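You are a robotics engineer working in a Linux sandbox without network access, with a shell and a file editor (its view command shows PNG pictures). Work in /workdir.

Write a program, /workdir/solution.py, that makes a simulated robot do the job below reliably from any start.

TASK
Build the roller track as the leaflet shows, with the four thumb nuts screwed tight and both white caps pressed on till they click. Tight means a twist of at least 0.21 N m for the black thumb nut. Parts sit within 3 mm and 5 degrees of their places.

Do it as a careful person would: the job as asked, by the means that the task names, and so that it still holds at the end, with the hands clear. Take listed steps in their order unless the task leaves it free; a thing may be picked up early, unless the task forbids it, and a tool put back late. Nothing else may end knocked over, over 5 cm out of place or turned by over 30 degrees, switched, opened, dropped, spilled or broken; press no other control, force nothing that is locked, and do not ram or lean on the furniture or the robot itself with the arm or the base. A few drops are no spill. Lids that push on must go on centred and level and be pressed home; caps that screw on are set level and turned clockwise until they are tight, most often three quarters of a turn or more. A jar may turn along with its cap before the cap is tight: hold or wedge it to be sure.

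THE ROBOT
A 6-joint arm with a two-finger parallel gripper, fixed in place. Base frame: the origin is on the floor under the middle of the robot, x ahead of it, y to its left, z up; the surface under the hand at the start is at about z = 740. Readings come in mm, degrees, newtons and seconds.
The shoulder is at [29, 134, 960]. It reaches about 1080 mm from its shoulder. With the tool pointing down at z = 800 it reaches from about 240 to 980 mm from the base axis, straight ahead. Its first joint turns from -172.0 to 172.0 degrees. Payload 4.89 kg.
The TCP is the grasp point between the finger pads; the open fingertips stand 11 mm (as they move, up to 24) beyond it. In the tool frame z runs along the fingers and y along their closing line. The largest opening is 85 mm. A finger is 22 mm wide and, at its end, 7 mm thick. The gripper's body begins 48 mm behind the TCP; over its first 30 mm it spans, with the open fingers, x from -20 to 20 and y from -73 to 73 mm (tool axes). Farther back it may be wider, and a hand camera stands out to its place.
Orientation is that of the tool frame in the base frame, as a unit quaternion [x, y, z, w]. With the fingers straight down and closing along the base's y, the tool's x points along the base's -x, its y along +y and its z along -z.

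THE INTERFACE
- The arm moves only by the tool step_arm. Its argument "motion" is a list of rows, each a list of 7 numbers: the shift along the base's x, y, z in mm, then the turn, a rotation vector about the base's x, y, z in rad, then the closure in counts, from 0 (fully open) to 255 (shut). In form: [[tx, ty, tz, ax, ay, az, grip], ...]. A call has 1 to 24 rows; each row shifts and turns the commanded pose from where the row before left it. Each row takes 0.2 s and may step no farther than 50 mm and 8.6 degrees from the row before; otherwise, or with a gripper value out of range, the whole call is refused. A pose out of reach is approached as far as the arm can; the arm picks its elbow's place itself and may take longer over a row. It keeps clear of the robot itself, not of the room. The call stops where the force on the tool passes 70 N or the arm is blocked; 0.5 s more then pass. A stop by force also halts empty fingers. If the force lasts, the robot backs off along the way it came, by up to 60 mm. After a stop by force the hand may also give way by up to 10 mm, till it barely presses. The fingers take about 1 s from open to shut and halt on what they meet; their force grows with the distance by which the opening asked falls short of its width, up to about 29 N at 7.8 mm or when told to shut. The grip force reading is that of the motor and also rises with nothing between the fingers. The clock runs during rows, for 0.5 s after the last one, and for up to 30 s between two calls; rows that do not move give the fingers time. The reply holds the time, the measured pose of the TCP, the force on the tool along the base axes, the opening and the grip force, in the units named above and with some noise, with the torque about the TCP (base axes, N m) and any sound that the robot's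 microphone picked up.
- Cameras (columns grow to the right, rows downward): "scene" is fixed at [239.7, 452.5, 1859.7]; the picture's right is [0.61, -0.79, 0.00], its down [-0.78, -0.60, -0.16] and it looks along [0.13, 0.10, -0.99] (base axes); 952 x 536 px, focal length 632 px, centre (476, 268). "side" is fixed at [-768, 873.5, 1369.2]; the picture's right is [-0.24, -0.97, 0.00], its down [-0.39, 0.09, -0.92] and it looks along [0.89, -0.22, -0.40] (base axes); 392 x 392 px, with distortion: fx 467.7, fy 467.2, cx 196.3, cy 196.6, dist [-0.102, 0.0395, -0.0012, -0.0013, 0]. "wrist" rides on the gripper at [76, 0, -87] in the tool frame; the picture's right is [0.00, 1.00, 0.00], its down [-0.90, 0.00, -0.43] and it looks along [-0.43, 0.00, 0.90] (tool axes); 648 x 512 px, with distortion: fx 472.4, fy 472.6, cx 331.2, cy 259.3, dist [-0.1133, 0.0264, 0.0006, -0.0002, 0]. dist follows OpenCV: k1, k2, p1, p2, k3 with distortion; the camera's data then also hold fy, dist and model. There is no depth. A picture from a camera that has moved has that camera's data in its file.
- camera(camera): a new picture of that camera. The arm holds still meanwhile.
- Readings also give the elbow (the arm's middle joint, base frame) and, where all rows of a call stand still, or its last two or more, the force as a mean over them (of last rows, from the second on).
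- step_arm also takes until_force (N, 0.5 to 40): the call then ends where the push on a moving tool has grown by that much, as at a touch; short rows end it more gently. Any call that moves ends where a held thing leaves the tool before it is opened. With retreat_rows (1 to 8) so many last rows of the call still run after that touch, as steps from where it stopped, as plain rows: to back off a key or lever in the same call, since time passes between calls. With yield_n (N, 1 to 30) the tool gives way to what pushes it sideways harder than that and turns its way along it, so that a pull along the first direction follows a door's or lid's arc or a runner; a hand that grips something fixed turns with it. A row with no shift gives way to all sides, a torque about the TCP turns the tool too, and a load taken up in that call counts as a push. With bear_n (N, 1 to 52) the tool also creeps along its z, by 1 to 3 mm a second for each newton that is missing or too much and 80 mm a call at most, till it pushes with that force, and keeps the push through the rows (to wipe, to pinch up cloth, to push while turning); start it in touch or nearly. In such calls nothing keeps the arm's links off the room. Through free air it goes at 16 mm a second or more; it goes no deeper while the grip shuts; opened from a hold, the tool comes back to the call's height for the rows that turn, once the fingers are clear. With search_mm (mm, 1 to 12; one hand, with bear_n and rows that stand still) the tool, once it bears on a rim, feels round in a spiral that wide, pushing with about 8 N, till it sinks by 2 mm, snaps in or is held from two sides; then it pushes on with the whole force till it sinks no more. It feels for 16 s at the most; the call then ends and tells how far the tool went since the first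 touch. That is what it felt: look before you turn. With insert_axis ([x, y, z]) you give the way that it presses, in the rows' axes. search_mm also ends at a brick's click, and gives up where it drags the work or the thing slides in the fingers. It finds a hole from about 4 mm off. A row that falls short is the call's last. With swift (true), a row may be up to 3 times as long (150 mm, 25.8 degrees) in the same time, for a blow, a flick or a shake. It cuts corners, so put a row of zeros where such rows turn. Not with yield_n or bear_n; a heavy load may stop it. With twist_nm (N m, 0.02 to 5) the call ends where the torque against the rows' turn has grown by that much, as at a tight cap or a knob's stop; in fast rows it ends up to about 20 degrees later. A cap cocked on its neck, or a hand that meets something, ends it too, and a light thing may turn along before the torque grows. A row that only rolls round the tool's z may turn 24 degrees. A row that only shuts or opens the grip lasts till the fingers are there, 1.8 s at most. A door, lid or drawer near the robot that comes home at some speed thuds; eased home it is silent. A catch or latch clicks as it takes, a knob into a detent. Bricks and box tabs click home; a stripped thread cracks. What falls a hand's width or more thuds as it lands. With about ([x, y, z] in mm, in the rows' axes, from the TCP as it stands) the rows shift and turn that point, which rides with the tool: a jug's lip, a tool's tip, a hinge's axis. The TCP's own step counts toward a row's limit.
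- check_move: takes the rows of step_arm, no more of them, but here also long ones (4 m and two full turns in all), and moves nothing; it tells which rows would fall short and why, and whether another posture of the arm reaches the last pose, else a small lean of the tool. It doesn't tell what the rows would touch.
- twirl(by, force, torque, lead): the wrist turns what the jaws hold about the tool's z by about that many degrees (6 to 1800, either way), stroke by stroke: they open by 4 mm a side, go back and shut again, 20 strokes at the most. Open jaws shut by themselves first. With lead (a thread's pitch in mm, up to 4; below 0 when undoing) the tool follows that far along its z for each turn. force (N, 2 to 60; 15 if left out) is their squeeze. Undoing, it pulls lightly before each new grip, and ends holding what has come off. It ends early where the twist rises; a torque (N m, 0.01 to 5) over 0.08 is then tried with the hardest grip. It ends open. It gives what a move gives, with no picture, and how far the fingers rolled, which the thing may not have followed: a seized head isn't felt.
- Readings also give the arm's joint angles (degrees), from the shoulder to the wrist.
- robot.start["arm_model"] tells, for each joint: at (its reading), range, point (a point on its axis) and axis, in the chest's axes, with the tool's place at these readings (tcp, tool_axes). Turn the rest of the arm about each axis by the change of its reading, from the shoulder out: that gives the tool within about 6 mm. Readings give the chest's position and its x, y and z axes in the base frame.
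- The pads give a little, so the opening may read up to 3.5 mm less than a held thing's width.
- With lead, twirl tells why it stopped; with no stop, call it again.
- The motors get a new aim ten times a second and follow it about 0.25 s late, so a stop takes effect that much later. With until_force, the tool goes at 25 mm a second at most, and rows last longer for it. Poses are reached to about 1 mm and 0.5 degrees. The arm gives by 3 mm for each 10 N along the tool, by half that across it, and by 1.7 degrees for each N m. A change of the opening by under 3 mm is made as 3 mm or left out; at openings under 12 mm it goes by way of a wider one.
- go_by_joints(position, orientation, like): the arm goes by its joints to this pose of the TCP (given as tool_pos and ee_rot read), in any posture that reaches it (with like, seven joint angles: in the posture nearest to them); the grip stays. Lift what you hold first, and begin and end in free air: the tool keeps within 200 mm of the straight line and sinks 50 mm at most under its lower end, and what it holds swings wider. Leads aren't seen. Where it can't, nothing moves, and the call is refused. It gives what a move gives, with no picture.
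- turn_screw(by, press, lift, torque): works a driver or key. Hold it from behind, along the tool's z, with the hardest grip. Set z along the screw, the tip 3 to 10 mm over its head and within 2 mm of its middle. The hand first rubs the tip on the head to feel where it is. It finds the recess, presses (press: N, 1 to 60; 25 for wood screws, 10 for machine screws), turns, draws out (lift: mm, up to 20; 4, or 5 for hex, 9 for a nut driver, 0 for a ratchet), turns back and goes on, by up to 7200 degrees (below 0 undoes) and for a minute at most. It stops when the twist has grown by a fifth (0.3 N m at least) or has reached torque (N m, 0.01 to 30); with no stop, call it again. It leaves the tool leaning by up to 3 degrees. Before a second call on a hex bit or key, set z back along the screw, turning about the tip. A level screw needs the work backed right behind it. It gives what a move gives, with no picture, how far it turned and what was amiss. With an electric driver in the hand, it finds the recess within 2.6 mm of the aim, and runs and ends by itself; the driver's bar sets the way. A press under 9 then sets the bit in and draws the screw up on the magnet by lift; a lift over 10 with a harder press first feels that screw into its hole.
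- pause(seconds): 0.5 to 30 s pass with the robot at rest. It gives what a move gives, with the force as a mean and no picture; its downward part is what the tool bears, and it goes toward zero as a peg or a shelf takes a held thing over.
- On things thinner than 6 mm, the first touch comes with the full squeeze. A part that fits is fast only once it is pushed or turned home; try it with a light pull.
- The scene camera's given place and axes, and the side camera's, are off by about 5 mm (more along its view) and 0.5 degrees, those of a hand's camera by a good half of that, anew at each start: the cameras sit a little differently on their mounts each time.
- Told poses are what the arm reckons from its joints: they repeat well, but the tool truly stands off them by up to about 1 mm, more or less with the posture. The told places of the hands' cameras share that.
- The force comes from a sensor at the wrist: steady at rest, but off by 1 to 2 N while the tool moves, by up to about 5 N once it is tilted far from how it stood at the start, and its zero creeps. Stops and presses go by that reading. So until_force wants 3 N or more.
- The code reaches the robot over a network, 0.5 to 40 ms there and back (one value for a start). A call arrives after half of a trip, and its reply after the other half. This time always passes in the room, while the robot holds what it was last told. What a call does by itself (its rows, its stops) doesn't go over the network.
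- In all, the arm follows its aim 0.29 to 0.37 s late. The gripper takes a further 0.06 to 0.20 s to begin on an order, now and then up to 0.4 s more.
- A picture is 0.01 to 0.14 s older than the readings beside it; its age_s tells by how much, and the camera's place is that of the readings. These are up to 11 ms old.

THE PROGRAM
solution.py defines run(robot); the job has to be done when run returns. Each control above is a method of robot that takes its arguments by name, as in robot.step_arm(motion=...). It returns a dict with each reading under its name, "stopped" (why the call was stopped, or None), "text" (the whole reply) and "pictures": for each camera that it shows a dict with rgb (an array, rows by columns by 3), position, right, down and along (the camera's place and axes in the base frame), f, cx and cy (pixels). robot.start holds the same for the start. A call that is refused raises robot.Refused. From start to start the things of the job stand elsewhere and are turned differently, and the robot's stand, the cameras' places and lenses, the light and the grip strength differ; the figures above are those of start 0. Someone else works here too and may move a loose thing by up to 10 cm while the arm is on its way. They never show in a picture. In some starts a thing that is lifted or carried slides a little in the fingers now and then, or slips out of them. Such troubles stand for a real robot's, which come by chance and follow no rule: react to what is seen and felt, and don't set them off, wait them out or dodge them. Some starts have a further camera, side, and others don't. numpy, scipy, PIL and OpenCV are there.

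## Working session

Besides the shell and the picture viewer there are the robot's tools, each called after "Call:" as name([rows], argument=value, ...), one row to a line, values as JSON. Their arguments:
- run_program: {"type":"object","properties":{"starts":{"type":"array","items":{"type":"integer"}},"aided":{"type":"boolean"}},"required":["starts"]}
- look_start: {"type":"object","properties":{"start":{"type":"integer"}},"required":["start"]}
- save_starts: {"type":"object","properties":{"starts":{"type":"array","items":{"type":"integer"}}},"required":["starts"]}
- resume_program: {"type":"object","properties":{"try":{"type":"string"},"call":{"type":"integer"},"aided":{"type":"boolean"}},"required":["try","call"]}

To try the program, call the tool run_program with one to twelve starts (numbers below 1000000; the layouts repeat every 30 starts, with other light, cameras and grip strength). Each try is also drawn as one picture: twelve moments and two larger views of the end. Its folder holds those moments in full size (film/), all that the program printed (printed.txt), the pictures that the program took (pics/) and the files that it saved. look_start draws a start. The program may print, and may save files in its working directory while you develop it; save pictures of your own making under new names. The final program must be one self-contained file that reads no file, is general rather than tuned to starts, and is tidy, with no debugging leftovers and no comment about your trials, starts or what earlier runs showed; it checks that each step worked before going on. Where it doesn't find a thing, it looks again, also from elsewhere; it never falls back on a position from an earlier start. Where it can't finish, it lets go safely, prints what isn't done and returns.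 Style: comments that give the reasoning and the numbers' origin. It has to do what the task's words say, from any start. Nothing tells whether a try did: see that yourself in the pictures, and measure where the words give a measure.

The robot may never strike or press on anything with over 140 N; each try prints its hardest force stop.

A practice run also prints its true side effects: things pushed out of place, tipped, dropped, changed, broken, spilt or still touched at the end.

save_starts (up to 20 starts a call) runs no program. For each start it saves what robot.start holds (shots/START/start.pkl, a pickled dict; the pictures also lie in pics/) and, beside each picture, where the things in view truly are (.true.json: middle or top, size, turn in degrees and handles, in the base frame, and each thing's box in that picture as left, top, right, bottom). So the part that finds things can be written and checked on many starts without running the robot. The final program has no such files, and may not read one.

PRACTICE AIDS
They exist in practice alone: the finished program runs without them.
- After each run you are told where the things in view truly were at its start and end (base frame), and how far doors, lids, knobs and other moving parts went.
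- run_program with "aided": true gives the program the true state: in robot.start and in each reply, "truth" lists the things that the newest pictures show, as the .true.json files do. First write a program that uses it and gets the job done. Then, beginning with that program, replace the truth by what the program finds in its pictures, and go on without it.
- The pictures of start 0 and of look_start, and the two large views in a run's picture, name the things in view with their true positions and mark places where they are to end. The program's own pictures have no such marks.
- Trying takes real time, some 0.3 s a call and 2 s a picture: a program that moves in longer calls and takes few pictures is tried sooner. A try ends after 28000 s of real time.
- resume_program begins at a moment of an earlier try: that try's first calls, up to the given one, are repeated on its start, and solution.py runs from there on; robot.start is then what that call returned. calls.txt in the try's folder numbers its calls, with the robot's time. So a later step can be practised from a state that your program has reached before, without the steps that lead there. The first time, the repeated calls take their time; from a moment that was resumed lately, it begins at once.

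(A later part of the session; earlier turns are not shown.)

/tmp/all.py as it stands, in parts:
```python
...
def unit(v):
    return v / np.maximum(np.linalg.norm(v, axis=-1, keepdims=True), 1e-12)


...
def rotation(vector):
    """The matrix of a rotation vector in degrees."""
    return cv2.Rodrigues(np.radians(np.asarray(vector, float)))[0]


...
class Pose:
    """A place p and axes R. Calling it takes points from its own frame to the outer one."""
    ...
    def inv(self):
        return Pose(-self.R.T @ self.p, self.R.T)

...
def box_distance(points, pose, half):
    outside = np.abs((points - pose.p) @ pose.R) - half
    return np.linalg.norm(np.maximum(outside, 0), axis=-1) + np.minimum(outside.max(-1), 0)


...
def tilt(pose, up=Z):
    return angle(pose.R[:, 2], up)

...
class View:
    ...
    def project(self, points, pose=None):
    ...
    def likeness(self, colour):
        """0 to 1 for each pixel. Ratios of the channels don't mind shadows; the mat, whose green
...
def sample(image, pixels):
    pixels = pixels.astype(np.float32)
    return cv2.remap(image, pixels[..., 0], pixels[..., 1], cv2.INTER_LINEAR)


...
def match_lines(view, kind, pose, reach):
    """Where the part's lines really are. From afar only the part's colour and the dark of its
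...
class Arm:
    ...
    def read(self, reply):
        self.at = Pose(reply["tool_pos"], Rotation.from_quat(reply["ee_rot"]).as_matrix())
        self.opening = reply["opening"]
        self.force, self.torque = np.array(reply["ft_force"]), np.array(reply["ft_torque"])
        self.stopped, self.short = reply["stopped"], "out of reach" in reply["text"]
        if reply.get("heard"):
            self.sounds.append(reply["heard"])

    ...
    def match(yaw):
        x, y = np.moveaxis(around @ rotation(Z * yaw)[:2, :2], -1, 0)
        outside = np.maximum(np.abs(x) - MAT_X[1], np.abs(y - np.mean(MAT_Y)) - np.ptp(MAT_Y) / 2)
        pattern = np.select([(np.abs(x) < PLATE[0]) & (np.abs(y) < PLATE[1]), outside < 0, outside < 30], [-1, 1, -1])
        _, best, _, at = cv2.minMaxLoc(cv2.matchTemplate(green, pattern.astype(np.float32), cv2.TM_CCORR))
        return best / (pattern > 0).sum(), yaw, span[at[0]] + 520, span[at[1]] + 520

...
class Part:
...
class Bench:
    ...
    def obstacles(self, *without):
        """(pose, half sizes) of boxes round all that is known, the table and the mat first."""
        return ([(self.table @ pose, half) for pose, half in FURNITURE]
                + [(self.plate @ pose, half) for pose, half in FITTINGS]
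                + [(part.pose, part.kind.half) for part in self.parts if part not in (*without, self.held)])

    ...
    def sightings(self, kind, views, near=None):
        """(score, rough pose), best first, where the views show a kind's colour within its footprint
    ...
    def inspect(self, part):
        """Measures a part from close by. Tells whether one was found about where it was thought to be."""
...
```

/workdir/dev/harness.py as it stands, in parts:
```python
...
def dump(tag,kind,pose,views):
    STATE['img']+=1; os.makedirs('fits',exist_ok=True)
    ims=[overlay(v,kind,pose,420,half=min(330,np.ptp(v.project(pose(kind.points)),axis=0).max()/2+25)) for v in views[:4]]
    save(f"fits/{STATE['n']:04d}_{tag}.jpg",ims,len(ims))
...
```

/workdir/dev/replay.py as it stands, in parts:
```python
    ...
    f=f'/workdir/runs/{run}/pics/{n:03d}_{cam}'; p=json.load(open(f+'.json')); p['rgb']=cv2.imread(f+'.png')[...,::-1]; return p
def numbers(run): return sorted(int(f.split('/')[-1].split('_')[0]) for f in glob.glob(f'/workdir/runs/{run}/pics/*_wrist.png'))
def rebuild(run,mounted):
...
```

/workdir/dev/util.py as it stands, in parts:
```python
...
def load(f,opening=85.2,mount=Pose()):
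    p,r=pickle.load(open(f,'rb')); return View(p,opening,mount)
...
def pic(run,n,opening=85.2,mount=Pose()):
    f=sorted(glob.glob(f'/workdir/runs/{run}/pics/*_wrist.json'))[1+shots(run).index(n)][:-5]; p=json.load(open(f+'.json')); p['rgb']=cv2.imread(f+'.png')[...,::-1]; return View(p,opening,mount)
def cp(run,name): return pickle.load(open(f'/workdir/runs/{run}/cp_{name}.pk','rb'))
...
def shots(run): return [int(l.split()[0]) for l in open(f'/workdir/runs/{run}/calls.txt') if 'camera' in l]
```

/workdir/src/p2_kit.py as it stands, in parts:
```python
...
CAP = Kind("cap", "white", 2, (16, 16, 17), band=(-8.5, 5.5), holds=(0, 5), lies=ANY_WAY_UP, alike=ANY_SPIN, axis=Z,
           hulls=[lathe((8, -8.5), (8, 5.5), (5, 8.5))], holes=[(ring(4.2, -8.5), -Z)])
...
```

View /tmp/m.png

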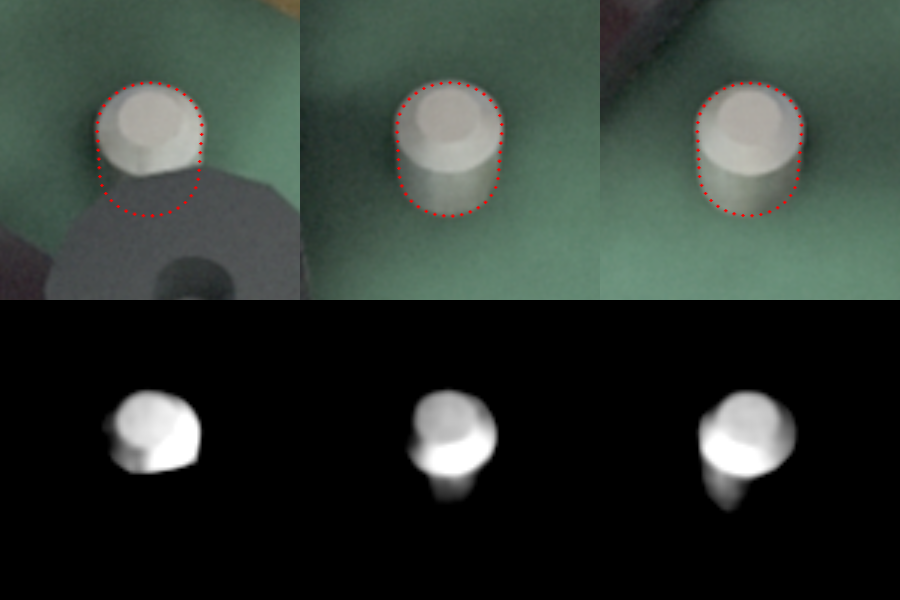

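```bash
cd /workdir; cat > /tmp/st.py <<'EOF'
import glob,re,collections,numpy as np
S=collections.defaultdict(list)
for f in sorted(glob.glob('/workdir/runs/02[1-6]_start*/log.txt')):
    for l in open(f):
        m=re.match(r'  fit\[(\w+)\] ([a-z ]+) (-?[\d.]+|nan)',l)
        if m: S[m[1],m[2]].append(float(m[3]))
for k in sorted(S):
    v=np.sort(S[k]); print(k,len(v),'hist',dict(zip(np.arange(0,1,.1).round(1).tolist(),np.histogram(v,np.arange(0,1.01,.1))[0].tolist())).values(),'median',np.median(v))
EOF
python /tmp/st.py | sed 's/dict_values//'; ls -d runs/02[1-6]_start* | wc -l
```

```text
('check_hold', 'cap') 2 hist ([0, 0, 0, 0, 0, 0, 0, 0, 2, 0]) median 0.83
('check_hold', 'end stop') 2 hist ([0, 0, 0, 0, 0, 0, 0, 0, 1, 1]) median 0.9299999999999999
('check_hold', 'guide bar') 5 hist ([0, 0, 0, 0, 0, 0, 0, 0, 0, 5]) median 0.98
('check_hold', 'rail') 14 hist ([0, 0, 0, 0, 0, 0, 0, 0, 6, 8]) median 0.905
('check_hold', 'roller') 12 hist ([0, 0, 0, 0, 2, 1, 2, 7, 0, 0]) median 0.735
('check_hold', 'thumb nut') 10 hist ([0, 0, 0, 0, 0, 0, 1, 3, 5, 1]) median 0.835
('glance', 'base plate') 718 hist ([0, 0, 0, 0, 0, 0, 0, 2, 4, 712]) median 0.94
('has_slid', 'cap') 79 hist ([0, 0, 0, 0, 0, 2, 31, 35, 10, 1]) median 0.73
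('has_slid', 'end stop') 33 hist ([0, 0, 0, 0, 0, 0, 0, 0, 0, 33]) median 0.96
('has_slid', 'guide bar') 104 hist ([0, 0, 0, 0, 0, 0, 0, 0, 12, 92]) median 0.98
('has_slid', 'rail') 82 hist ([0, 0, 0, 0, 0, 0, 0, 5, 53, 24]) median 0.87
('has_slid', 'roller') 236 hist ([0, 0, 0, 0, 0, 3, 60, 135, 38, 0]) median 0.75
('has_slid', 'thumb nut') 172 hist ([0, 0, 0, 0, 0, 1, 11, 48, 101, 11]) median 0.82
('inspect', 'cap') 133 hist ([0, 0, 0, 5, 13, 26, 24, 12, 40, 13]) median 0.7
('inspect', 'end stop') 35 hist ([0, 0, 0, 0, 0, 0, 0, 0, 2, 33]) median 0.96
('inspect', 'guide bar') 98 hist ([0, 0, 0, 0, 0, 0, 0, 3, 42, 53]) median 0.91
('inspect', 'rail') 236 hist ([0, 0, 0, 0, 0, 0, 0, 10, 166, 60]) median 0.88
('inspect', 'roller') 222 hist ([0, 0, 0, 0, 0, 2, 8, 14, 198, 0]) median 0.84
('inspect', 'thumb nut') 231 hist ([0, 0, 0, 0, 0, 0, 0, 36, 167, 28]) median 0.84
('occupant', 'cap') 16 hist ([7, 8, 1, 0, 0, 0, 0, 0, 0, 0]) median 0.14500000000000002
('occupant', 'end stop') 68 hist ([0, 0, 0, 0, 0, 0, 0, 2, 66, 0]) median 0.845
('occupant', 'guide bar') 174 hist ([25, 3, 0, 0, 0, 0, 0, 0, 0, 146]) median 0.95
('occupant', 'rail') 206 hist ([18, 0, 0, 0, 0, 0, 0, 0, 102, 86]) median 0.89
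('occupant', 'roller') 452 hist ([0, 0, 10, 2, 4, 26, 23, 340, 47, 0]) median 0.75
('occupant', 'thumb nut') 32 hist ([4, 20, 3, 5, 0, 0, 0, 0, 0, 0]) median 0.125
('take', 'cap') 76 hist ([0, 2, 0, 1, 1, 2, 2, 12, 23, 33]) median 0.87
('take', 'end stop') 35 hist ([0, 0, 0, 0, 0, 0, 0, 0, 1, 34]) median 0.98
('take', 'guide bar') 90 hist ([2, 0, 0, 0, 0, 0, 0, 0, 0, 88]) median 0.99
('take', 'rail') 93 hist ([3, 0, 0, 1, 0, 0, 0, 0, 1, 88]) median 0.96
('take', 'roller') 222 hist ([0, 0, 0, 0, 0, 7, 10, 37, 168, 0]) median 0.82
('take', 'thumb nut') 183 hist ([2, 1, 0, 0, 0, 0, 0, 45, 105, 30]) median 0.82
40
```

```bash
cd /workdir; cat > /tmp/collect.py <<'EOF'
import sys; sys.path.insert(0,'/workdir/dev')
from util import *
import re
cases=[]
for d in sorted(glob.glob('/workdir/runs/02[3-6]_start*')):
    run=d.split('/')[-1]
    if not os.path.exists(d+'/cp_survey.pk'): continue
    c=cp(run,'survey'); table=Pose(*c.get('table',c['plate'])); sh=shots(run); n=0; pending=None
    fits=sorted(glob.glob(d+'/fits/*.jpg'))
    for l in open(d+'/log.txt'):
        m=re.match(r'   #(\d+) ',l)
        if m: n=int(m[1])
        m=re.match(r'  fit\[(\w+)\] (cap|roller) (-?[\d.]+) \[(.*?)\] \[(.*?)\]',l)
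        if m and (m[1],m[2]) in (('inspect','cap'),('occupant','roller'),('inspect','roller'),('take','cap'),('occupant','cap')):
            k=1 if m[1]=='take' else 3 if m[2]=='cap' else 2
            ns=[s for s in sh if s<=n+1][-k:]
            case=dict(run=run,who=m[1],kind=m[2],score=float(m[3]),p=np.array(m[4].split(),float),r=np.array(m[5].split(),float),ns=ns,table=(table.p,table.R),mount=c['mount'])
            if cases and cases[-1]['ns']==ns and cases[-1]['run']==run: cases[-1]=case
            else: cases.append(case)
pickle.dump(cases,open('/tmp/cases.pk','wb')); print(len(cases))
for c in cases:
    if c['kind']=='roller' and c['score']<0.62: print(c['run'],c['who'],c['score'],c['p'],c['r'])
EOF
python /tmp/collect.py
```

```text
626
023_start46 occupant 0.23 [-68.5   -0.17  23.88] [ 0.04 -0.04 89.45]
025_start65 occupant 0.21 [-115.11    2.25   29.77] [-0.65  0.65 90.66]
025_start65 occupant 0.33 [116.43   0.93  24.66] [-1.27  1.26 92.08]
025_start68 occupant 0.29 [70.14  0.95 23.33] [-1.41  1.4  91.32]
025_start71 occupant 0.28 [19.58 -2.73 17.88] [ 1.77 -1.73 90.59]
025_start72 occupant 0.26 [-115.97    1.07   28.87] [ 1.63 -1.64 88.81]
```

```bash
cd /workdir; cat > /tmp/capm.py <<'EOF'
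import sys; sys.path.insert(0,'/workdir/dev')
from util import *
import replay
cases=[c for c in pickle.load(open('/tmp/cases.pk','rb')) if c['kind']=='cap']
def parts(pose,views):
    out=[]
    for view in views:
        h={k:[] for k in ('edge','in.5','in.3','top','line')}
        for sort, points, pixels, normals, found, seen, good in match_lines(view, CAP, pose, 3):
            h['line'].extend((good * np.exp(-((found - pixels) ** 2).sum(1) / 3))[seen])
            if sort=='outline':
                W=view.likeness('white')
                h['edge'].extend(sample(W,(pixels-3*normals)[None])[0][seen])
                h['in.5'].extend(sample(W,view.project(pose(points*0.5))[None])[0][seen])
                h['in.3'].extend(sample(W,view.project(pose(points*0.3))[None])[0][seen])
                h['top'].extend(sample(W,view.project(pose(points*0.4)+5*Z)[None])[0][seen])
        out.append([np.mean(v) if len(v) else 0 for v in h.values()])
    return np.array(out)
rows=[]
for c in cases:
    table=Pose(*c['table']); pose=table@Pose(c['p'],rotation(c['r']))
    views=[pic(c['run'],n,85.2,Pose(*c['mount'])) for n in c['ns']]
    m=parts(pose,views); rows.append((c,m))
job=replay.rebuild('037_start183',16); views=[job.view(n) for n in (845,847,849)]
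rows.append((dict(run='183',who='inspect',score=0.46,p=np.array([180.87,-52.44,-4.86])),parts(job.table@Pose((180.87,-52.44,-4.86)),views)))
pickle.dump(rows,open('/tmp/rows.pk','wb'))
for who in ('inspect','take','occupant'):
  print(who)
  for c,m in sorted((r for r in rows if r[0]['who']==who),key=lambda r:r[0]['score']):
    a=m.mean(0)
    if c['score']<(0.74 if who=='inspect' else 0.7) and (who!='occupant' or c['score']>0.15): print(c['run'][4:],c['score'],c['p'].round(),a,'->',np.sqrt(a[1:4]*a[4]))
EOF
python /tmp/capm.py | cut -c1-110
```

```text
inspect
start37 0.37 [-262. -216.  -17.] [0.08 0.07 0.11 0.21 0.12] -> [0.1  0.12 0.16]
start37 0.37 [-261. -215.  -16.] [0. 0. 0. 0. 0.] -> [0. 0. 0.]
start37 0.38 [-158.   96.   77.] [0. 0. 0. 0. 0.] -> [0. 0. 0.]
start37 0.39 [-157.   82.   95.] [0. 0. 0. 0. 0.] -> [0. 0. 0.]
start37 0.39 [-262. -211.  -14.] [0. 0. 0. 0. 0.] -> [0. 0. 0.]
start37 0.4 [-159.   97.   78.] [0. 0. 0. 0. 0.] -> [0. 0. 0.]
start37 0.4 [-262. -211.  -15.] [0. 0. 0. 0. 0.] -> [0. 0. 0.]
start37 0.42 [-159.  104.   68.] [0. 0. 0. 0. 0.] -> [0. 0. 0.]
start37 0.43 [-153.   80.  104.] [0. 0. 0. 0. 0.] -> [0. 0. 0.]
start37 0.44 [-166.  115.   51.] [0.66 0.66 0.65 0.67 0.26] -> [0.42 0.41 0.42]
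start37 0.44 [-344. -210.  -15.] [0. 0. 0. 0. 0.] -> [0. 0. 0.]
start37 0.44 [-344. -211.  -20.] [0. 0. 0. 0. 0.] -> [0. 0. 0.]
start37 0.45 [-154.   86.   98.] [0. 0. 0. 0. 0.] -> [0. 0. 0.]
start37 0.45 [-147.  117.   46.] [0. 0. 0. 0. 0.] -> [0. 0. 0.]
start37 0.46 [-150.  118.   43.] [0. 0. 0. 0. 0.] -> [0. 0. 0.]
start37 0.46 [-154.   85.   98.] [0. 0. 0. 0. 0.] -> [0. 0. 0.]
start37 0.46 [-154.   88.   94.] [0. 0. 0. 0. 0.] -> [0. 0. 0.]
 0.46 [181. -52.  -5.] [0.26 0.63 0.88 0.83 0.81] -> [0.72 0.85 0.82]
start37 0.48 [-343. -217.  -10.] [0.44 0.49 0.2  0.35 0.29] -> [0.38 0.24 0.32]
start37 0.52 [-411. -216.  -17.] [0. 0. 0. 0. 0.] -> [0. 0. 0.]
start37 0.53 [-410. -214.  -19.] [0.16 0.12 0.17 0.1  0.11] -> [0.11 0.13 0.11]
start37 0.53 [-412. -215.  -19.] [0. 0. 0. 0. 0.] -> [0. 0. 0.]
start37 0.53 [-412. -215.  -18.] [0.25 0.2  0.27 0.37 0.2 ] -> [0.2  0.23 0.27]
start37 0.53 [-412. -211.  -16.] [0.11 0.12 0.15 0.33 0.04] -> [0.07 0.07 0.11]
start37 0.53 [-413. -210.  -17.] [0. 0. 0. 0. 0.] -> [0. 0. 0.]
start37 0.54 [-410. -213.  -18.] [0.32 0.48 0.43 0.35 0.28] -> [0.37 0.35 0.32]
start37 0.54 [-24.  11.  20.] [0.17 0.19 0.16 0.24 0.3 ] -> [0.24 0.22 0.27]
start37 0.54 [-410. -214.  -18.] [0.35 0.36 0.47 0.25 0.23] -> [0.29 0.33 0.24]
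start37 0.54 [22.  9. 24.] [0.14 0.15 0.13 0.16 0.12] -> [0.13 0.12 0.14]
start37 0.54 [-411. -209.  -19.] [0. 0. 0. 0. 0.] -> [0. 0. 0.]
start37 0.54 [22. 15. 24.] [0. 0. 0. 0. 0.] -> [0. 0. 0.]
start37 0.54 [-410. -209.  -18.] [0. 0. 0. 0. 0.] -> [0. 0. 0.]
start37 0.55 [-410. -214.  -18.] [0. 0. 0. 0. 0.] -> [0. 0. 0.]
start37 0.55 [18. 17. 14.] [0.04 0.05 0.09 0.07 0.11] -> [0.08 0.1  0.08]
start37 0.56 [-411. -209.  -18.] [0. 0. 0. 0. 0.] -> [0. 0. 0.]
start37 0.56 [-28.  18.  14.] [0.02 0.04 0.05 0.04 0.08] -> [0.05 0.06 0.06]
start37 0.57 [-21.  16.  25.] [0.82 0.92 0.96 0.97 0.25] -> [0.48 0.49 0.5 ]
start37 0.57 [24.  7. 25.] [0. 0. 0. 0. 0.] -> [0. 0. 0.]
start37 0.58 [-274. -213.  -18.] [0.68 0.52 0.34 0.35 0.45] -> [0.49 0.39 0.4 ]
start37 0.59 [-314. -213.  -17.] [0. 0. 0. 0. 0.] -> [0. 0. 0.]
start37 0.59 [-273. -213.  -15.] [0.34 0.35 0.25 0.42 0.28] -> [0.31 0.26 0.34]
start37 0.6 [-275. -208.  -18.] [0.07 0.06 0.1  0.09 0.07] -> [0.07 0.08 0.08]
start37 0.6 [-354. -209.  -17.] [0.4  0.44 0.44 0.48 0.23] -> [0.32 0.32 0.33]
start63 0.6 [181. -52.  -5.] [0.44 0.73 0.91 0.99 0.81] -> [0.77 0.86 0.89]
start80 0.6 [  30. -122.   -5.] [0.43 0.79 0.94 0.95 0.85] -> [0.82 0.89 0.9 ]
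start37 0.61 [-274. -212.  -19.] [0. 0. 0. 0. 0.] -> [0. 0. 0.]
start37 0.61 [-354. -213.  -18.] [0. 0. 0. 0. 0.] -> [0. 0. 0.]
start37 0.61 [ 66. -62.  21.] [0.   0.   0.   0.   0.07] -> [0. 0. 0.]
start74 0.62 [179. -77.  -5.] [0.43 0.8  1.   0.99 0.88] -> [0.84 0.94 0.94]
start74 0.62 [179. -77.  -5.] [0.45 0.82 1.   0.99 0.84] -> [0.83 0.92 0.92]
start37 0.63 [109. -59.  21.] [0.16 0.23 0.28 0.36 0.29] -> [0.26 0.29 0.32]
start37 0.64 [ 67. -61.  26.] [0. 0. 0. 0. 0.] -> [0. 0. 0.]
start37 0.65 [ 66. -63.  22.] [0.02 0.03 0.03 0.03 0.06] -> [0.04 0.04 0.04]
start37 0.65 [109. -59.  20.] [0.09 0.14 0.18 0.24 0.3 ] -> [0.2  0.23 0.27]
start36 0.66 [-112. -133.   -5.] [0. 0. 0. 0. 0.] -> [0. 0. 0.]
start37 0.66 [109. -61.  21.] [0.08 0.09 0.13 0.21 0.2 ] -> [0.13 0.16 0.2 ]
start37 0.66 [-275. -213.  -21.] [0. 0. 0. 0. 0.] -> [0. 0. 0.]
start37 0.67 [110. -58.  18.] [0.04 0.08 0.15 0.17 0.15] -> [0.11 0.15 0.16]
start37 0.67 [110. -61.  21.] [0.13 0.14 0.13 0.23 0.17] -> [0.15 0.14 0.19]
start37 0.67 [109. -53.  19.] [0. 0. 0. 0. 0.] -> [0. 0. 0.]
start72 0.67 [ -32. -141.   -5.] [0.5  0.83 0.98 0.99 0.89] -> [0.86 0.94 0.94]
start37 0.68 [109. -59.  22.] [0.05 0.12 0.2  0.14 0.12] -> [0.12 0.16 0.13]
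start37 0.68 [110. -58.  22.] [0.03 0.01 0.   0.   0.03] -> [0.02 0.   0.  ]
start72 0.69 [ -76. -142.   -5.] [0.51 0.83 0.98 0.98 0.92] -> [0.87 0.95 0.95]
start49 0.69 [ 115. -146.   -6.] [0.53 0.87 0.99 0.99 0.89] -> [0.88 0.94 0.94]
start51 0.69 [188. -12.  -5.] [0.52 0.84 1.   1.   0.93] -> [0.89 0.97 0.97]
start58 0.69 [183. -31.  -5.] [0.53 0.85 1.   1.   0.9 ] -> [0.87 0.95 0.95]
start37 0.7 [109. -59.  22.] [0. 0. 0. 0. 0.] -> [0. 0. 0.]
start37 0.7 [109. -57.  21.] [0.02 0.03 0.08 0.05 0.19] -> [0.08 0.12 0.1 ]
start73 0.71 [193. -23.  -5.] [0.56 0.84 1.   1.   0.91] -> [0.87 0.95 0.95]
start47 0.73 [  37. -150.   -5.] [0.63 0.9  1.   1.   0.85] -> [0.87 0.92 0.92]
take
start37 0.16 [ 66. -63.  22.] [0. 0. 0. 0. 0.] -> [0. 0. 0.]
start74 0.16 [178. -77.  -5.] [0.1  0.   0.   0.   0.25] -> [0. 0. 0.]
start37 0.34 [-316. -213.  -18.] [0. 0. 0. 0. 0.] -> [0. 0. 0.]
start37 0.49 [-353. -213.  -18.] [0. 0. 0. 0. 0.] -> [0. 0. 0.]
start37 0.5 [-273. -213.  -15.] [0. 0. 0. 0. 0.] -> [0. 0. 0.]
start80 0.59 [  30. -122.   -5.] [0.4  0.95 1.   1.   0.87] -> [0.91 0.93 0.93]
start55 0.66 [180. -98.  -5.] [0.59 0.98 1.   1.   0.75] -> [0.86 0.87 0.87]
occupant
start74 0.18 [130. -27.  55.] [0.1  0.08 0.06 0.13 0.32] -> [0.16 0.13 0.2 ]
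```

```bash
cd /workdir; cat > /tmp/cap2.py <<'EOF'
import os; os.environ['OMP_NUM_THREADS']='1'; os.environ['OPENBLAS_NUM_THREADS']='1'
import sys; sys.path.insert(0,'/workdir/dev')
from replay import *
import util
from multiprocessing import Pool
cv2.setNumThreads(1)
def parts(pose,views):
    h={k:[] for k in ('edge','in.3','max','line')}
    for view in views:
        for sort, points, pixels, normals, found, seen, good in match_lines(view, CAP, pose, 3):
            h['line'].extend((good * np.exp(-((found - pixels) ** 2).sum(1) / 3))[seen])
            if sort=='outline':
                W=view.likeness('white')
                a=sample(W,(pixels-3*normals)[None])[0][seen]; b=sample(W,view.project(pose(points*0.3))[None])[0][seen]
                h['edge'].extend(a); h['in.3'].extend(b); h['max'].extend(np.maximum(a,b))
    return np.array([np.mean(v) if len(v) else 0 for v in h.values()])
def one(run):
    job=rebuild(run,15); ns=numbers(run); L=job.table.inv(); out=[]
    ns=[n for n in ns if 840<n<1500] if run.endswith('183') else ns[-32:]
    T={}
    for n in ns:
        p=json.load(open(f'/workdir/runs/{run}/pics/{n:03d}_wrist.json')); T[n]=np.array(p['position'])+215*unit(np.array(p['along'])+0.08*np.array(p['down']))
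    i=0
    while i<len(ns)-2:
        t=ns[i:i+3]
        if np.ptp([T[n] for n in t],axis=0).max()<8 and L(T[t[1]])[2]<40:
            views=[job.view(n) for n in t]; job.close_views=lambda *a: views
            part=Part(CAP,Pose(T[t[1]]))
            if job.sightings(CAP,views,part.pose.p):
                ok=job.inspect(part)
                fixed=job.obstacles(); free=min(box_distance(part.pose.p,*s) for s in fixed)>4
                if np.linalg.norm(part.pose.p-T[t[1]])<40: out.append((run,t,bool(ok),bool(free),L(part.pose.p),tilt(part.pose),parts(part.pose,views)))
            i+=3
        else: i+=1
    return out
runs=[d.split('/')[-1] for d in sorted(glob.glob('/workdir/runs/03[5-7]_start*'))]
with Pool(os.cpu_count()) as P: R=sum(P.map(one,runs,1),[])
pickle.dump(R,open('/tmp/cap2.pk','wb'))
EOF
nproc; time python /tmp/cap2.py; cat > /tmp/cap3.py <<'EOF'
import pickle,numpy as np
np.set_printoptions(suppress=True,precision=2)
R=pickle.load(open('/tmp/cap2.pk','rb'))
text=lambda r: r[4][0]<-230 and r[4][1]<-195
for name,sel in (('text',[r for r in R if text(r)]),('other',[r for r in R if not text(r)])):
    print(name,len(sel)); A=np.array([np.sqrt(r[6][:3]*r[6][3]) for r in sel]); print(' min',A.min(0),'max',A.max(0),'med',np.median(A,0))
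    if name=='text': print(' not sunk:',sum(r[3] for r in sel),[np.sqrt(r[6][:3]*r[6][3]) for r in sel if r[3]][:12])
    else:
        for r,a in zip(sel,A):
            if a[:2].min()<0.66 or r[5]>10: print('  ',r[0][4:],r[2],r[3],r[4].round(),round(r[5]),r[6],a)
EOF
python /tmp/cap3.py
```

```text
2
Still running in the background as job /tmp/bash_jobs.1000/1edee5ea68cc (pid 11205).
```

```bash
cd /workdir; top -bn1 | head -12; cat /tmp/bash_jobs.1000/1edee5ea68cc/stdout /tmp/bash_jobs.1000/1edee5ea68cc/stderr; ls runs/037_start186/pics/*wrist.png | sed 's/.*\///;s/_wrist.png//' | sort -n | awk '$1>20 && $1<260' | tr '\n' ' '
```

```text
top - 18:51:42 up 12:47,  0 users,  load average: 0.06, 0.74, 1.51
Tasks: 85 total, 1 running, 84 sleep, 0 d-sleep, 0 stopped, 0 zombie
%Cpu(s):  2.3 us,  2.3 sy,  0.0 ni, 93.0 id,  2.3 wa,  0.0 hi,  0.0 si,  0.0 st 
MiB Mem :   3984.7 total,   1318.0 free,   2737.8 used,    105.8 buff/cache     
MiB Swap:      0.0 total,      0.0 free,      0.0 used.   1246.9 avail Mem 

  PID USER      PR  NI    VIRT    RES    SHR S  %CPU  %MEM     TIME+ COMMAND
11438 agent     20   0    8484   5600   3340 R   4.9   0.1   0:00.01 top
    1 root      10 -10   66960  14412   9916 S   0.0   0.4   6:27.70 process_a+
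    2 root      20   0       0      0      0 S   0.0   0.0   0:00.01 kthreadd
    3 root      20   0       0      0      0 S   0.0   0.0   0:00.00 pool_work+
    4 root       0 -20       0      0      0 I   0.0   0.0   0:00.00 kworker/R+
2
022 024 027 037 040 042 046 049 059 061 063 082 085 089 095 098 101 105 109 111 113 115 117 120 123 125 128 131 140 142 144 206 208 212 215 219 222 226 230 232 234 236 238 240 242 245 247 250 253 
```

```bash
cd /workdir; kill -- -$(cat /tmp/bash_jobs.1000/1edee5ea68cc/pid); sleep 1; python - <<'EOF'
s=open('/tmp/cap2.py').read()
s=s[:s.index('runs=[')]+"pickle.dump(one(sys.argv[1]),open(f'/tmp/cap2_{sys.argv[1]}.pk','wb'))\n"
s=s.replace("840<n<1500","840<n<1200")
open('/tmp/cap2.py','w').write(s)
EOF
cat > /tmp/cap3.py <<'EOF'
import pickle,glob,numpy as np
np.set_printoptions(suppress=True,precision=2)
R=sum((pickle.load(open(f,'rb')) for f in sorted(glob.glob('/tmp/cap2_*.pk'))),[])
text=lambda r: r[4][0]<-230 and r[4][1]<-195
for name,sel in (('text',[r for r in R if text(r)]),('other',[r for r in R if not text(r)])):
    print(name,len(sel)); A=np.array([np.sqrt(r[6][:3]*r[6][3]) for r in sel]); print(' min',A.min(0),'max',A.max(0),'med',np.median(A,0))
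    if name=='text': print(' not sunk:',sum(r[3] for r in sel),[np.sqrt(r[6][:3]*r[6][3]) for r in sel if r[3]][:12])
    else:
        for r,a in zip(sel,A):
            if a[:2].min()<0.66 or r[5]>10: print('  ',r[0][4:],r[2],r[3],r[4].round(),round(r[5]),r[6],a)
EOF
time (ls runs | grep -E "^03[5-7]_" | timeout 560 xargs -P 2 -n 1 python /tmp/cap2.py 2>&1 | tail -5); ls /tmp/cap2_*.pk | wc -l; python /tmp/cap3.py
```

```text
36
text 39
 min [0.44 0.34 0.56] max [0.65 0.63 0.78] med [0.59 0.57 0.67]
 not sunk: 0 []
other 86
 min [0.45 0.72 0.82] max [0.96 0.99 0.99] med [0.82 0.95 0.95]
   start123 True True [181. -52.  -5.] 0 [0.48 1.   1.   0.8 ] [0.62 0.89 0.89]
   start127 True True [ 129. -252.  -17.] 180 [0.94 0.61 1.   0.86] [0.9  0.72 0.93]
   start127 True True [ 129. -252.  -18.] 180 [0.95 0.61 1.   0.91] [0.93 0.75 0.95]
   start127 True True [ 131. -174.   -6.] 87 [0.96 1.   1.   0.96] [0.96 0.98 0.98]
   start147 True True [  78. -234.  -18.] 88 [0.89 1.   1.   0.95] [0.92 0.98 0.98]
   start147 True True [  78. -234.  -17.] 88 [0.89 1.   1.   0.97] [0.93 0.99 0.99]
   start154 False True [180. -45.  -5.] 0 [0.33 0.91 0.91 0.89] [0.54 0.9  0.9 ]
   start154 True True [180. -45.  -5.] 0 [0.35 0.91 0.91 0.88] [0.55 0.89 0.89]
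   start162 True True [ -32. -141.   -5.] 0 [0.48 0.98 0.98 0.89] [0.65 0.93 0.93]
   start162 True True [ -76. -142.   -5.] 0 [0.49 0.98 0.98 0.88] [0.65 0.93 0.93]
   start170 True True [  30. -121.   -5.] 0 [0.45 0.99 0.99 0.84] [0.62 0.91 0.91]
   start183 False True [181. -52.  -5.] 0 [0.26 0.88 0.88 0.81] [0.46 0.84 0.84]
   start183 False True [181. -52.  -5.] 0 [0.26 0.86 0.86 0.8 ] [0.46 0.83 0.83]
   start183 False True [181. -52.  -5.] 0 [0.28 0.89 0.89 0.81] [0.47 0.85 0.85]
   start183 False True [181. -53.  -5.] 0 [0.27 0.88 0.88 0.78] [0.46 0.83 0.83]
   start183 False True [181. -52.  -5.] 0 [0.26 0.84 0.85 0.8 ] [0.46 0.82 0.82]
   start183 False True [181. -53.  -5.] 0 [0.26 0.86 0.86 0.8 ] [0.45 0.82 0.83]
   start183 False True [181. -53.  -5.] 0 [0.28 0.89 0.89 0.82] [0.48 0.85 0.85]
   start183 False True [181. -52.  -5.] 0 [0.28 0.88 0.89 0.79] [0.47 0.84 0.84]
real	4m51.238s
user	8m46.683s
sys	0m11.386s
```

```bash
cd /workdir; ls src; wc -l src/*; grep -n "def judge" -A60 src/p3*.py
```

```text
p1_geometry.py
p2_kit.py
p3_vision.py
p4_arm.py
p5_bench.py
p6_handling.py
p7_job.py
  127 src/p1_geometry.py
  153 src/p2_kit.py
  219 src/p3_vision.py
  147 src/p4_arm.py
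  379 src/p5_bench.py
  320 src/p6_handling.py
  291 src/p7_job.py
 1636 total
188:def judge(kind, pose, views):
189-    """How well the views bear a pose out, as (evidence, agreement). The evidence ranks poses: each
190-    point of a line adds to it if an edge is there and takes from it if not, so a pose gains nothing
191-    by hiding holes and notches. The agreement, from 0 to 1, tells a part from a look-alike."""
192-    hits = {"colour": [], "outline": [], "crease": [], "hole": []}
193-    for view in views:
194-        for sort, points, pixels, normals, found, seen, good in match_lines(view, kind, pose, 3):
195-            hits[sort].extend((good * np.exp(-((found - pixels) ** 2).sum(1) / 3))[seen])
196-            if sort == "outline":
197-                # A roller's flanks mirror what is round it, so its colour is taken nearer to its middle.
198-                inside = view.project(pose(points * (0.9, 0.3, 0.3))) if kind is ROLLER else pixels - 3 * normals
199-                hits["colour"].extend(sample(view.likeness(kind.colour), inside[None])[0][seen])
200-    if len(hits["outline"]) < 20:
201-        return -np.inf, 0.0
202-    evidence = sum(np.sum(hits[sort]) - 0.4 * len(hits[sort]) for sort in ("outline", "crease", "hole"))
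203-    return evidence, np.sqrt(np.mean(hits["colour"]) * np.mean(hits["outline"] + hits["hole"]))
204-
205-
206-def likeliest(kind, poses, views):
207-    """The agreement and the pose of the one with the most evidence."""
208-    (_, agreement), pose = max(((judge(kind, pose, views), pose) for pose in poses), key=lambda result: result[0])
209-    return agreement, pose
210-
211-
212-def measure(kind, guesses, views):
213-    """The best fit from any of the guesses, with its agreement. Shaded sides can draw a free fit
214-    askew, so each guess is also fitted without letting it tip at first."""
215-    poses = [fit(kind, guess, views) for guess in guesses]
216-    for guess in guesses:
217-        untipped = fit(kind, guess, views, np.r_[FREE[:3], np.where(np.abs(guess.R[2]) > 0.9, 30, 0.01)])
218-        poses.append(fit(kind, untipped, views, FREE, NARROW))
219-    return likeliest(kind, poses, views)
```

```bash
cd /workdir; cat src/p1*.py
```

```text
"""Builds the roller track: rails, rollers, guide bars, thumb nuts, end stop and caps, in the leaflet's order.

The scene camera only shows where the mat lies. All else is measured with the wrist camera, by fitting
the edges of simple models of the parts to pictures from several sides. Parts are set in by feel, and
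each step is checked, by sight or by force, before the next. After any trouble the table is looked at
anew and the step is tried again.
"""
import contextlib
import functools
import itertools

import cv2
import numpy as np
from scipy.spatial.transform import Rotation

# ---------------------------------------------------------------------------------------------
# Geometry (mm and degrees throughout)
# ---------------------------------------------------------------------------------------------

X, Y, Z = np.eye(3)


def unit(v):
    return v / np.maximum(np.linalg.norm(v, axis=-1, keepdims=True), 1e-12)


def cross(a, b):
    """As np.cross for two vectors, but many times faster."""
    return np.array([a[1] * b[2] - a[2] * b[1], a[2] * b[0] - a[0] * b[2], a[0] * b[1] - a[1] * b[0]])


def rotation(vector):
    """The matrix of a rotation vector in degrees."""
    return cv2.Rodrigues(np.radians(np.asarray(vector, float)))[0]


def rotation_vector(R):
    return np.degrees(Rotation.from_matrix(R).as_rotvec())


def level(v):
    """The level direction of a vector."""
    return unit(v * [1, 1, 0])


def angle(a, b):
    return np.degrees(np.arctan2(np.linalg.norm(cross(a, b)), a @ b))


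def bearing(a, b):
    """The turn about the vertical that leads from direction a to direction b."""
    return np.degrees(np.arctan2(cross(a, b)[2], a[:2] @ b[:2]))


def swing(a, b):
    """The least rotation that takes direction a to direction b."""
    axis = cross(a, b)
    if np.linalg.norm(axis) < 1e-9:
        axis = cross(a, X if abs(a[0]) < 0.9 else Y)
    return rotation(unit(axis) * angle(a, b))


def axes(x, z):
    """The frame with this z, and its x as near to the given x as can be."""
    y = unit(cross(z, x))
    return np.column_stack([cross(y, z), y, z])


def ramp(value, low, high):
    return np.clip((value - low) / (high - low), 0, 1)


class Pose:
    """A place p and axes R. Calling it takes points from its own frame to the outer one."""

    def __init__(self, p=(0, 0, 0), R=np.eye(3)):
        self.p, self.R = np.array(p, float), np.array(R, float)

    def __call__(self, points):
        return np.asarray(points, float) @ self.R.T + self.p

    def __matmul__(self, other):
        return Pose(self(other.p), self.R @ other.R)

    def inv(self):
        return Pose(-self.R.T @ self.p, self.R.T)

    def shifted(self, by):
        return Pose(self.p + by, self.R)

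    def turned(self, R, about):
        return Pose(about + R @ (self.p - about), R @ self.R)

    def nudged(self, x):
        """Moved along (x[:3]) and turned about (x[3:]) its own axes."""
        return self @ Pose(x[:3], rotation(x[3:]))


def box(xs, ys, zs):
    return np.array(list(itertools.product(xs, ys, zs)), float)


def ring(radius, z, x=0, y=0):
    a = np.linspace(0, 2 * np.pi, 32, endpoint=False)
    return np.column_stack([x + radius * np.cos(a), y + radius * np.sin(a), np.full(32, z)])


def rectangle(xs, ys, z):
    return box(xs, ys, [z])[[0, 1, 3, 2]]


def lathe(*profile):
    """The corners of a round body about z, from (radius, z) pairs."""
    return np.vstack([ring(radius, z) for radius, z in profile])


def box_distance(points, pose, half):
    outside = np.abs((points - pose.p) @ pose.R) - half
    return np.linalg.norm(np.maximum(outside, 0), axis=-1) + np.minimum(outside.max(-1), 0)


def within(points, xs, ys):
    return (xs[0] < points[..., 0]) & (points[..., 0] < xs[1]) & (ys[0] < points[..., 1]) & (points[..., 1] < ys[1])


def tilt(pose, up=Z):
    return angle(pose.R[:, 2], up)
```

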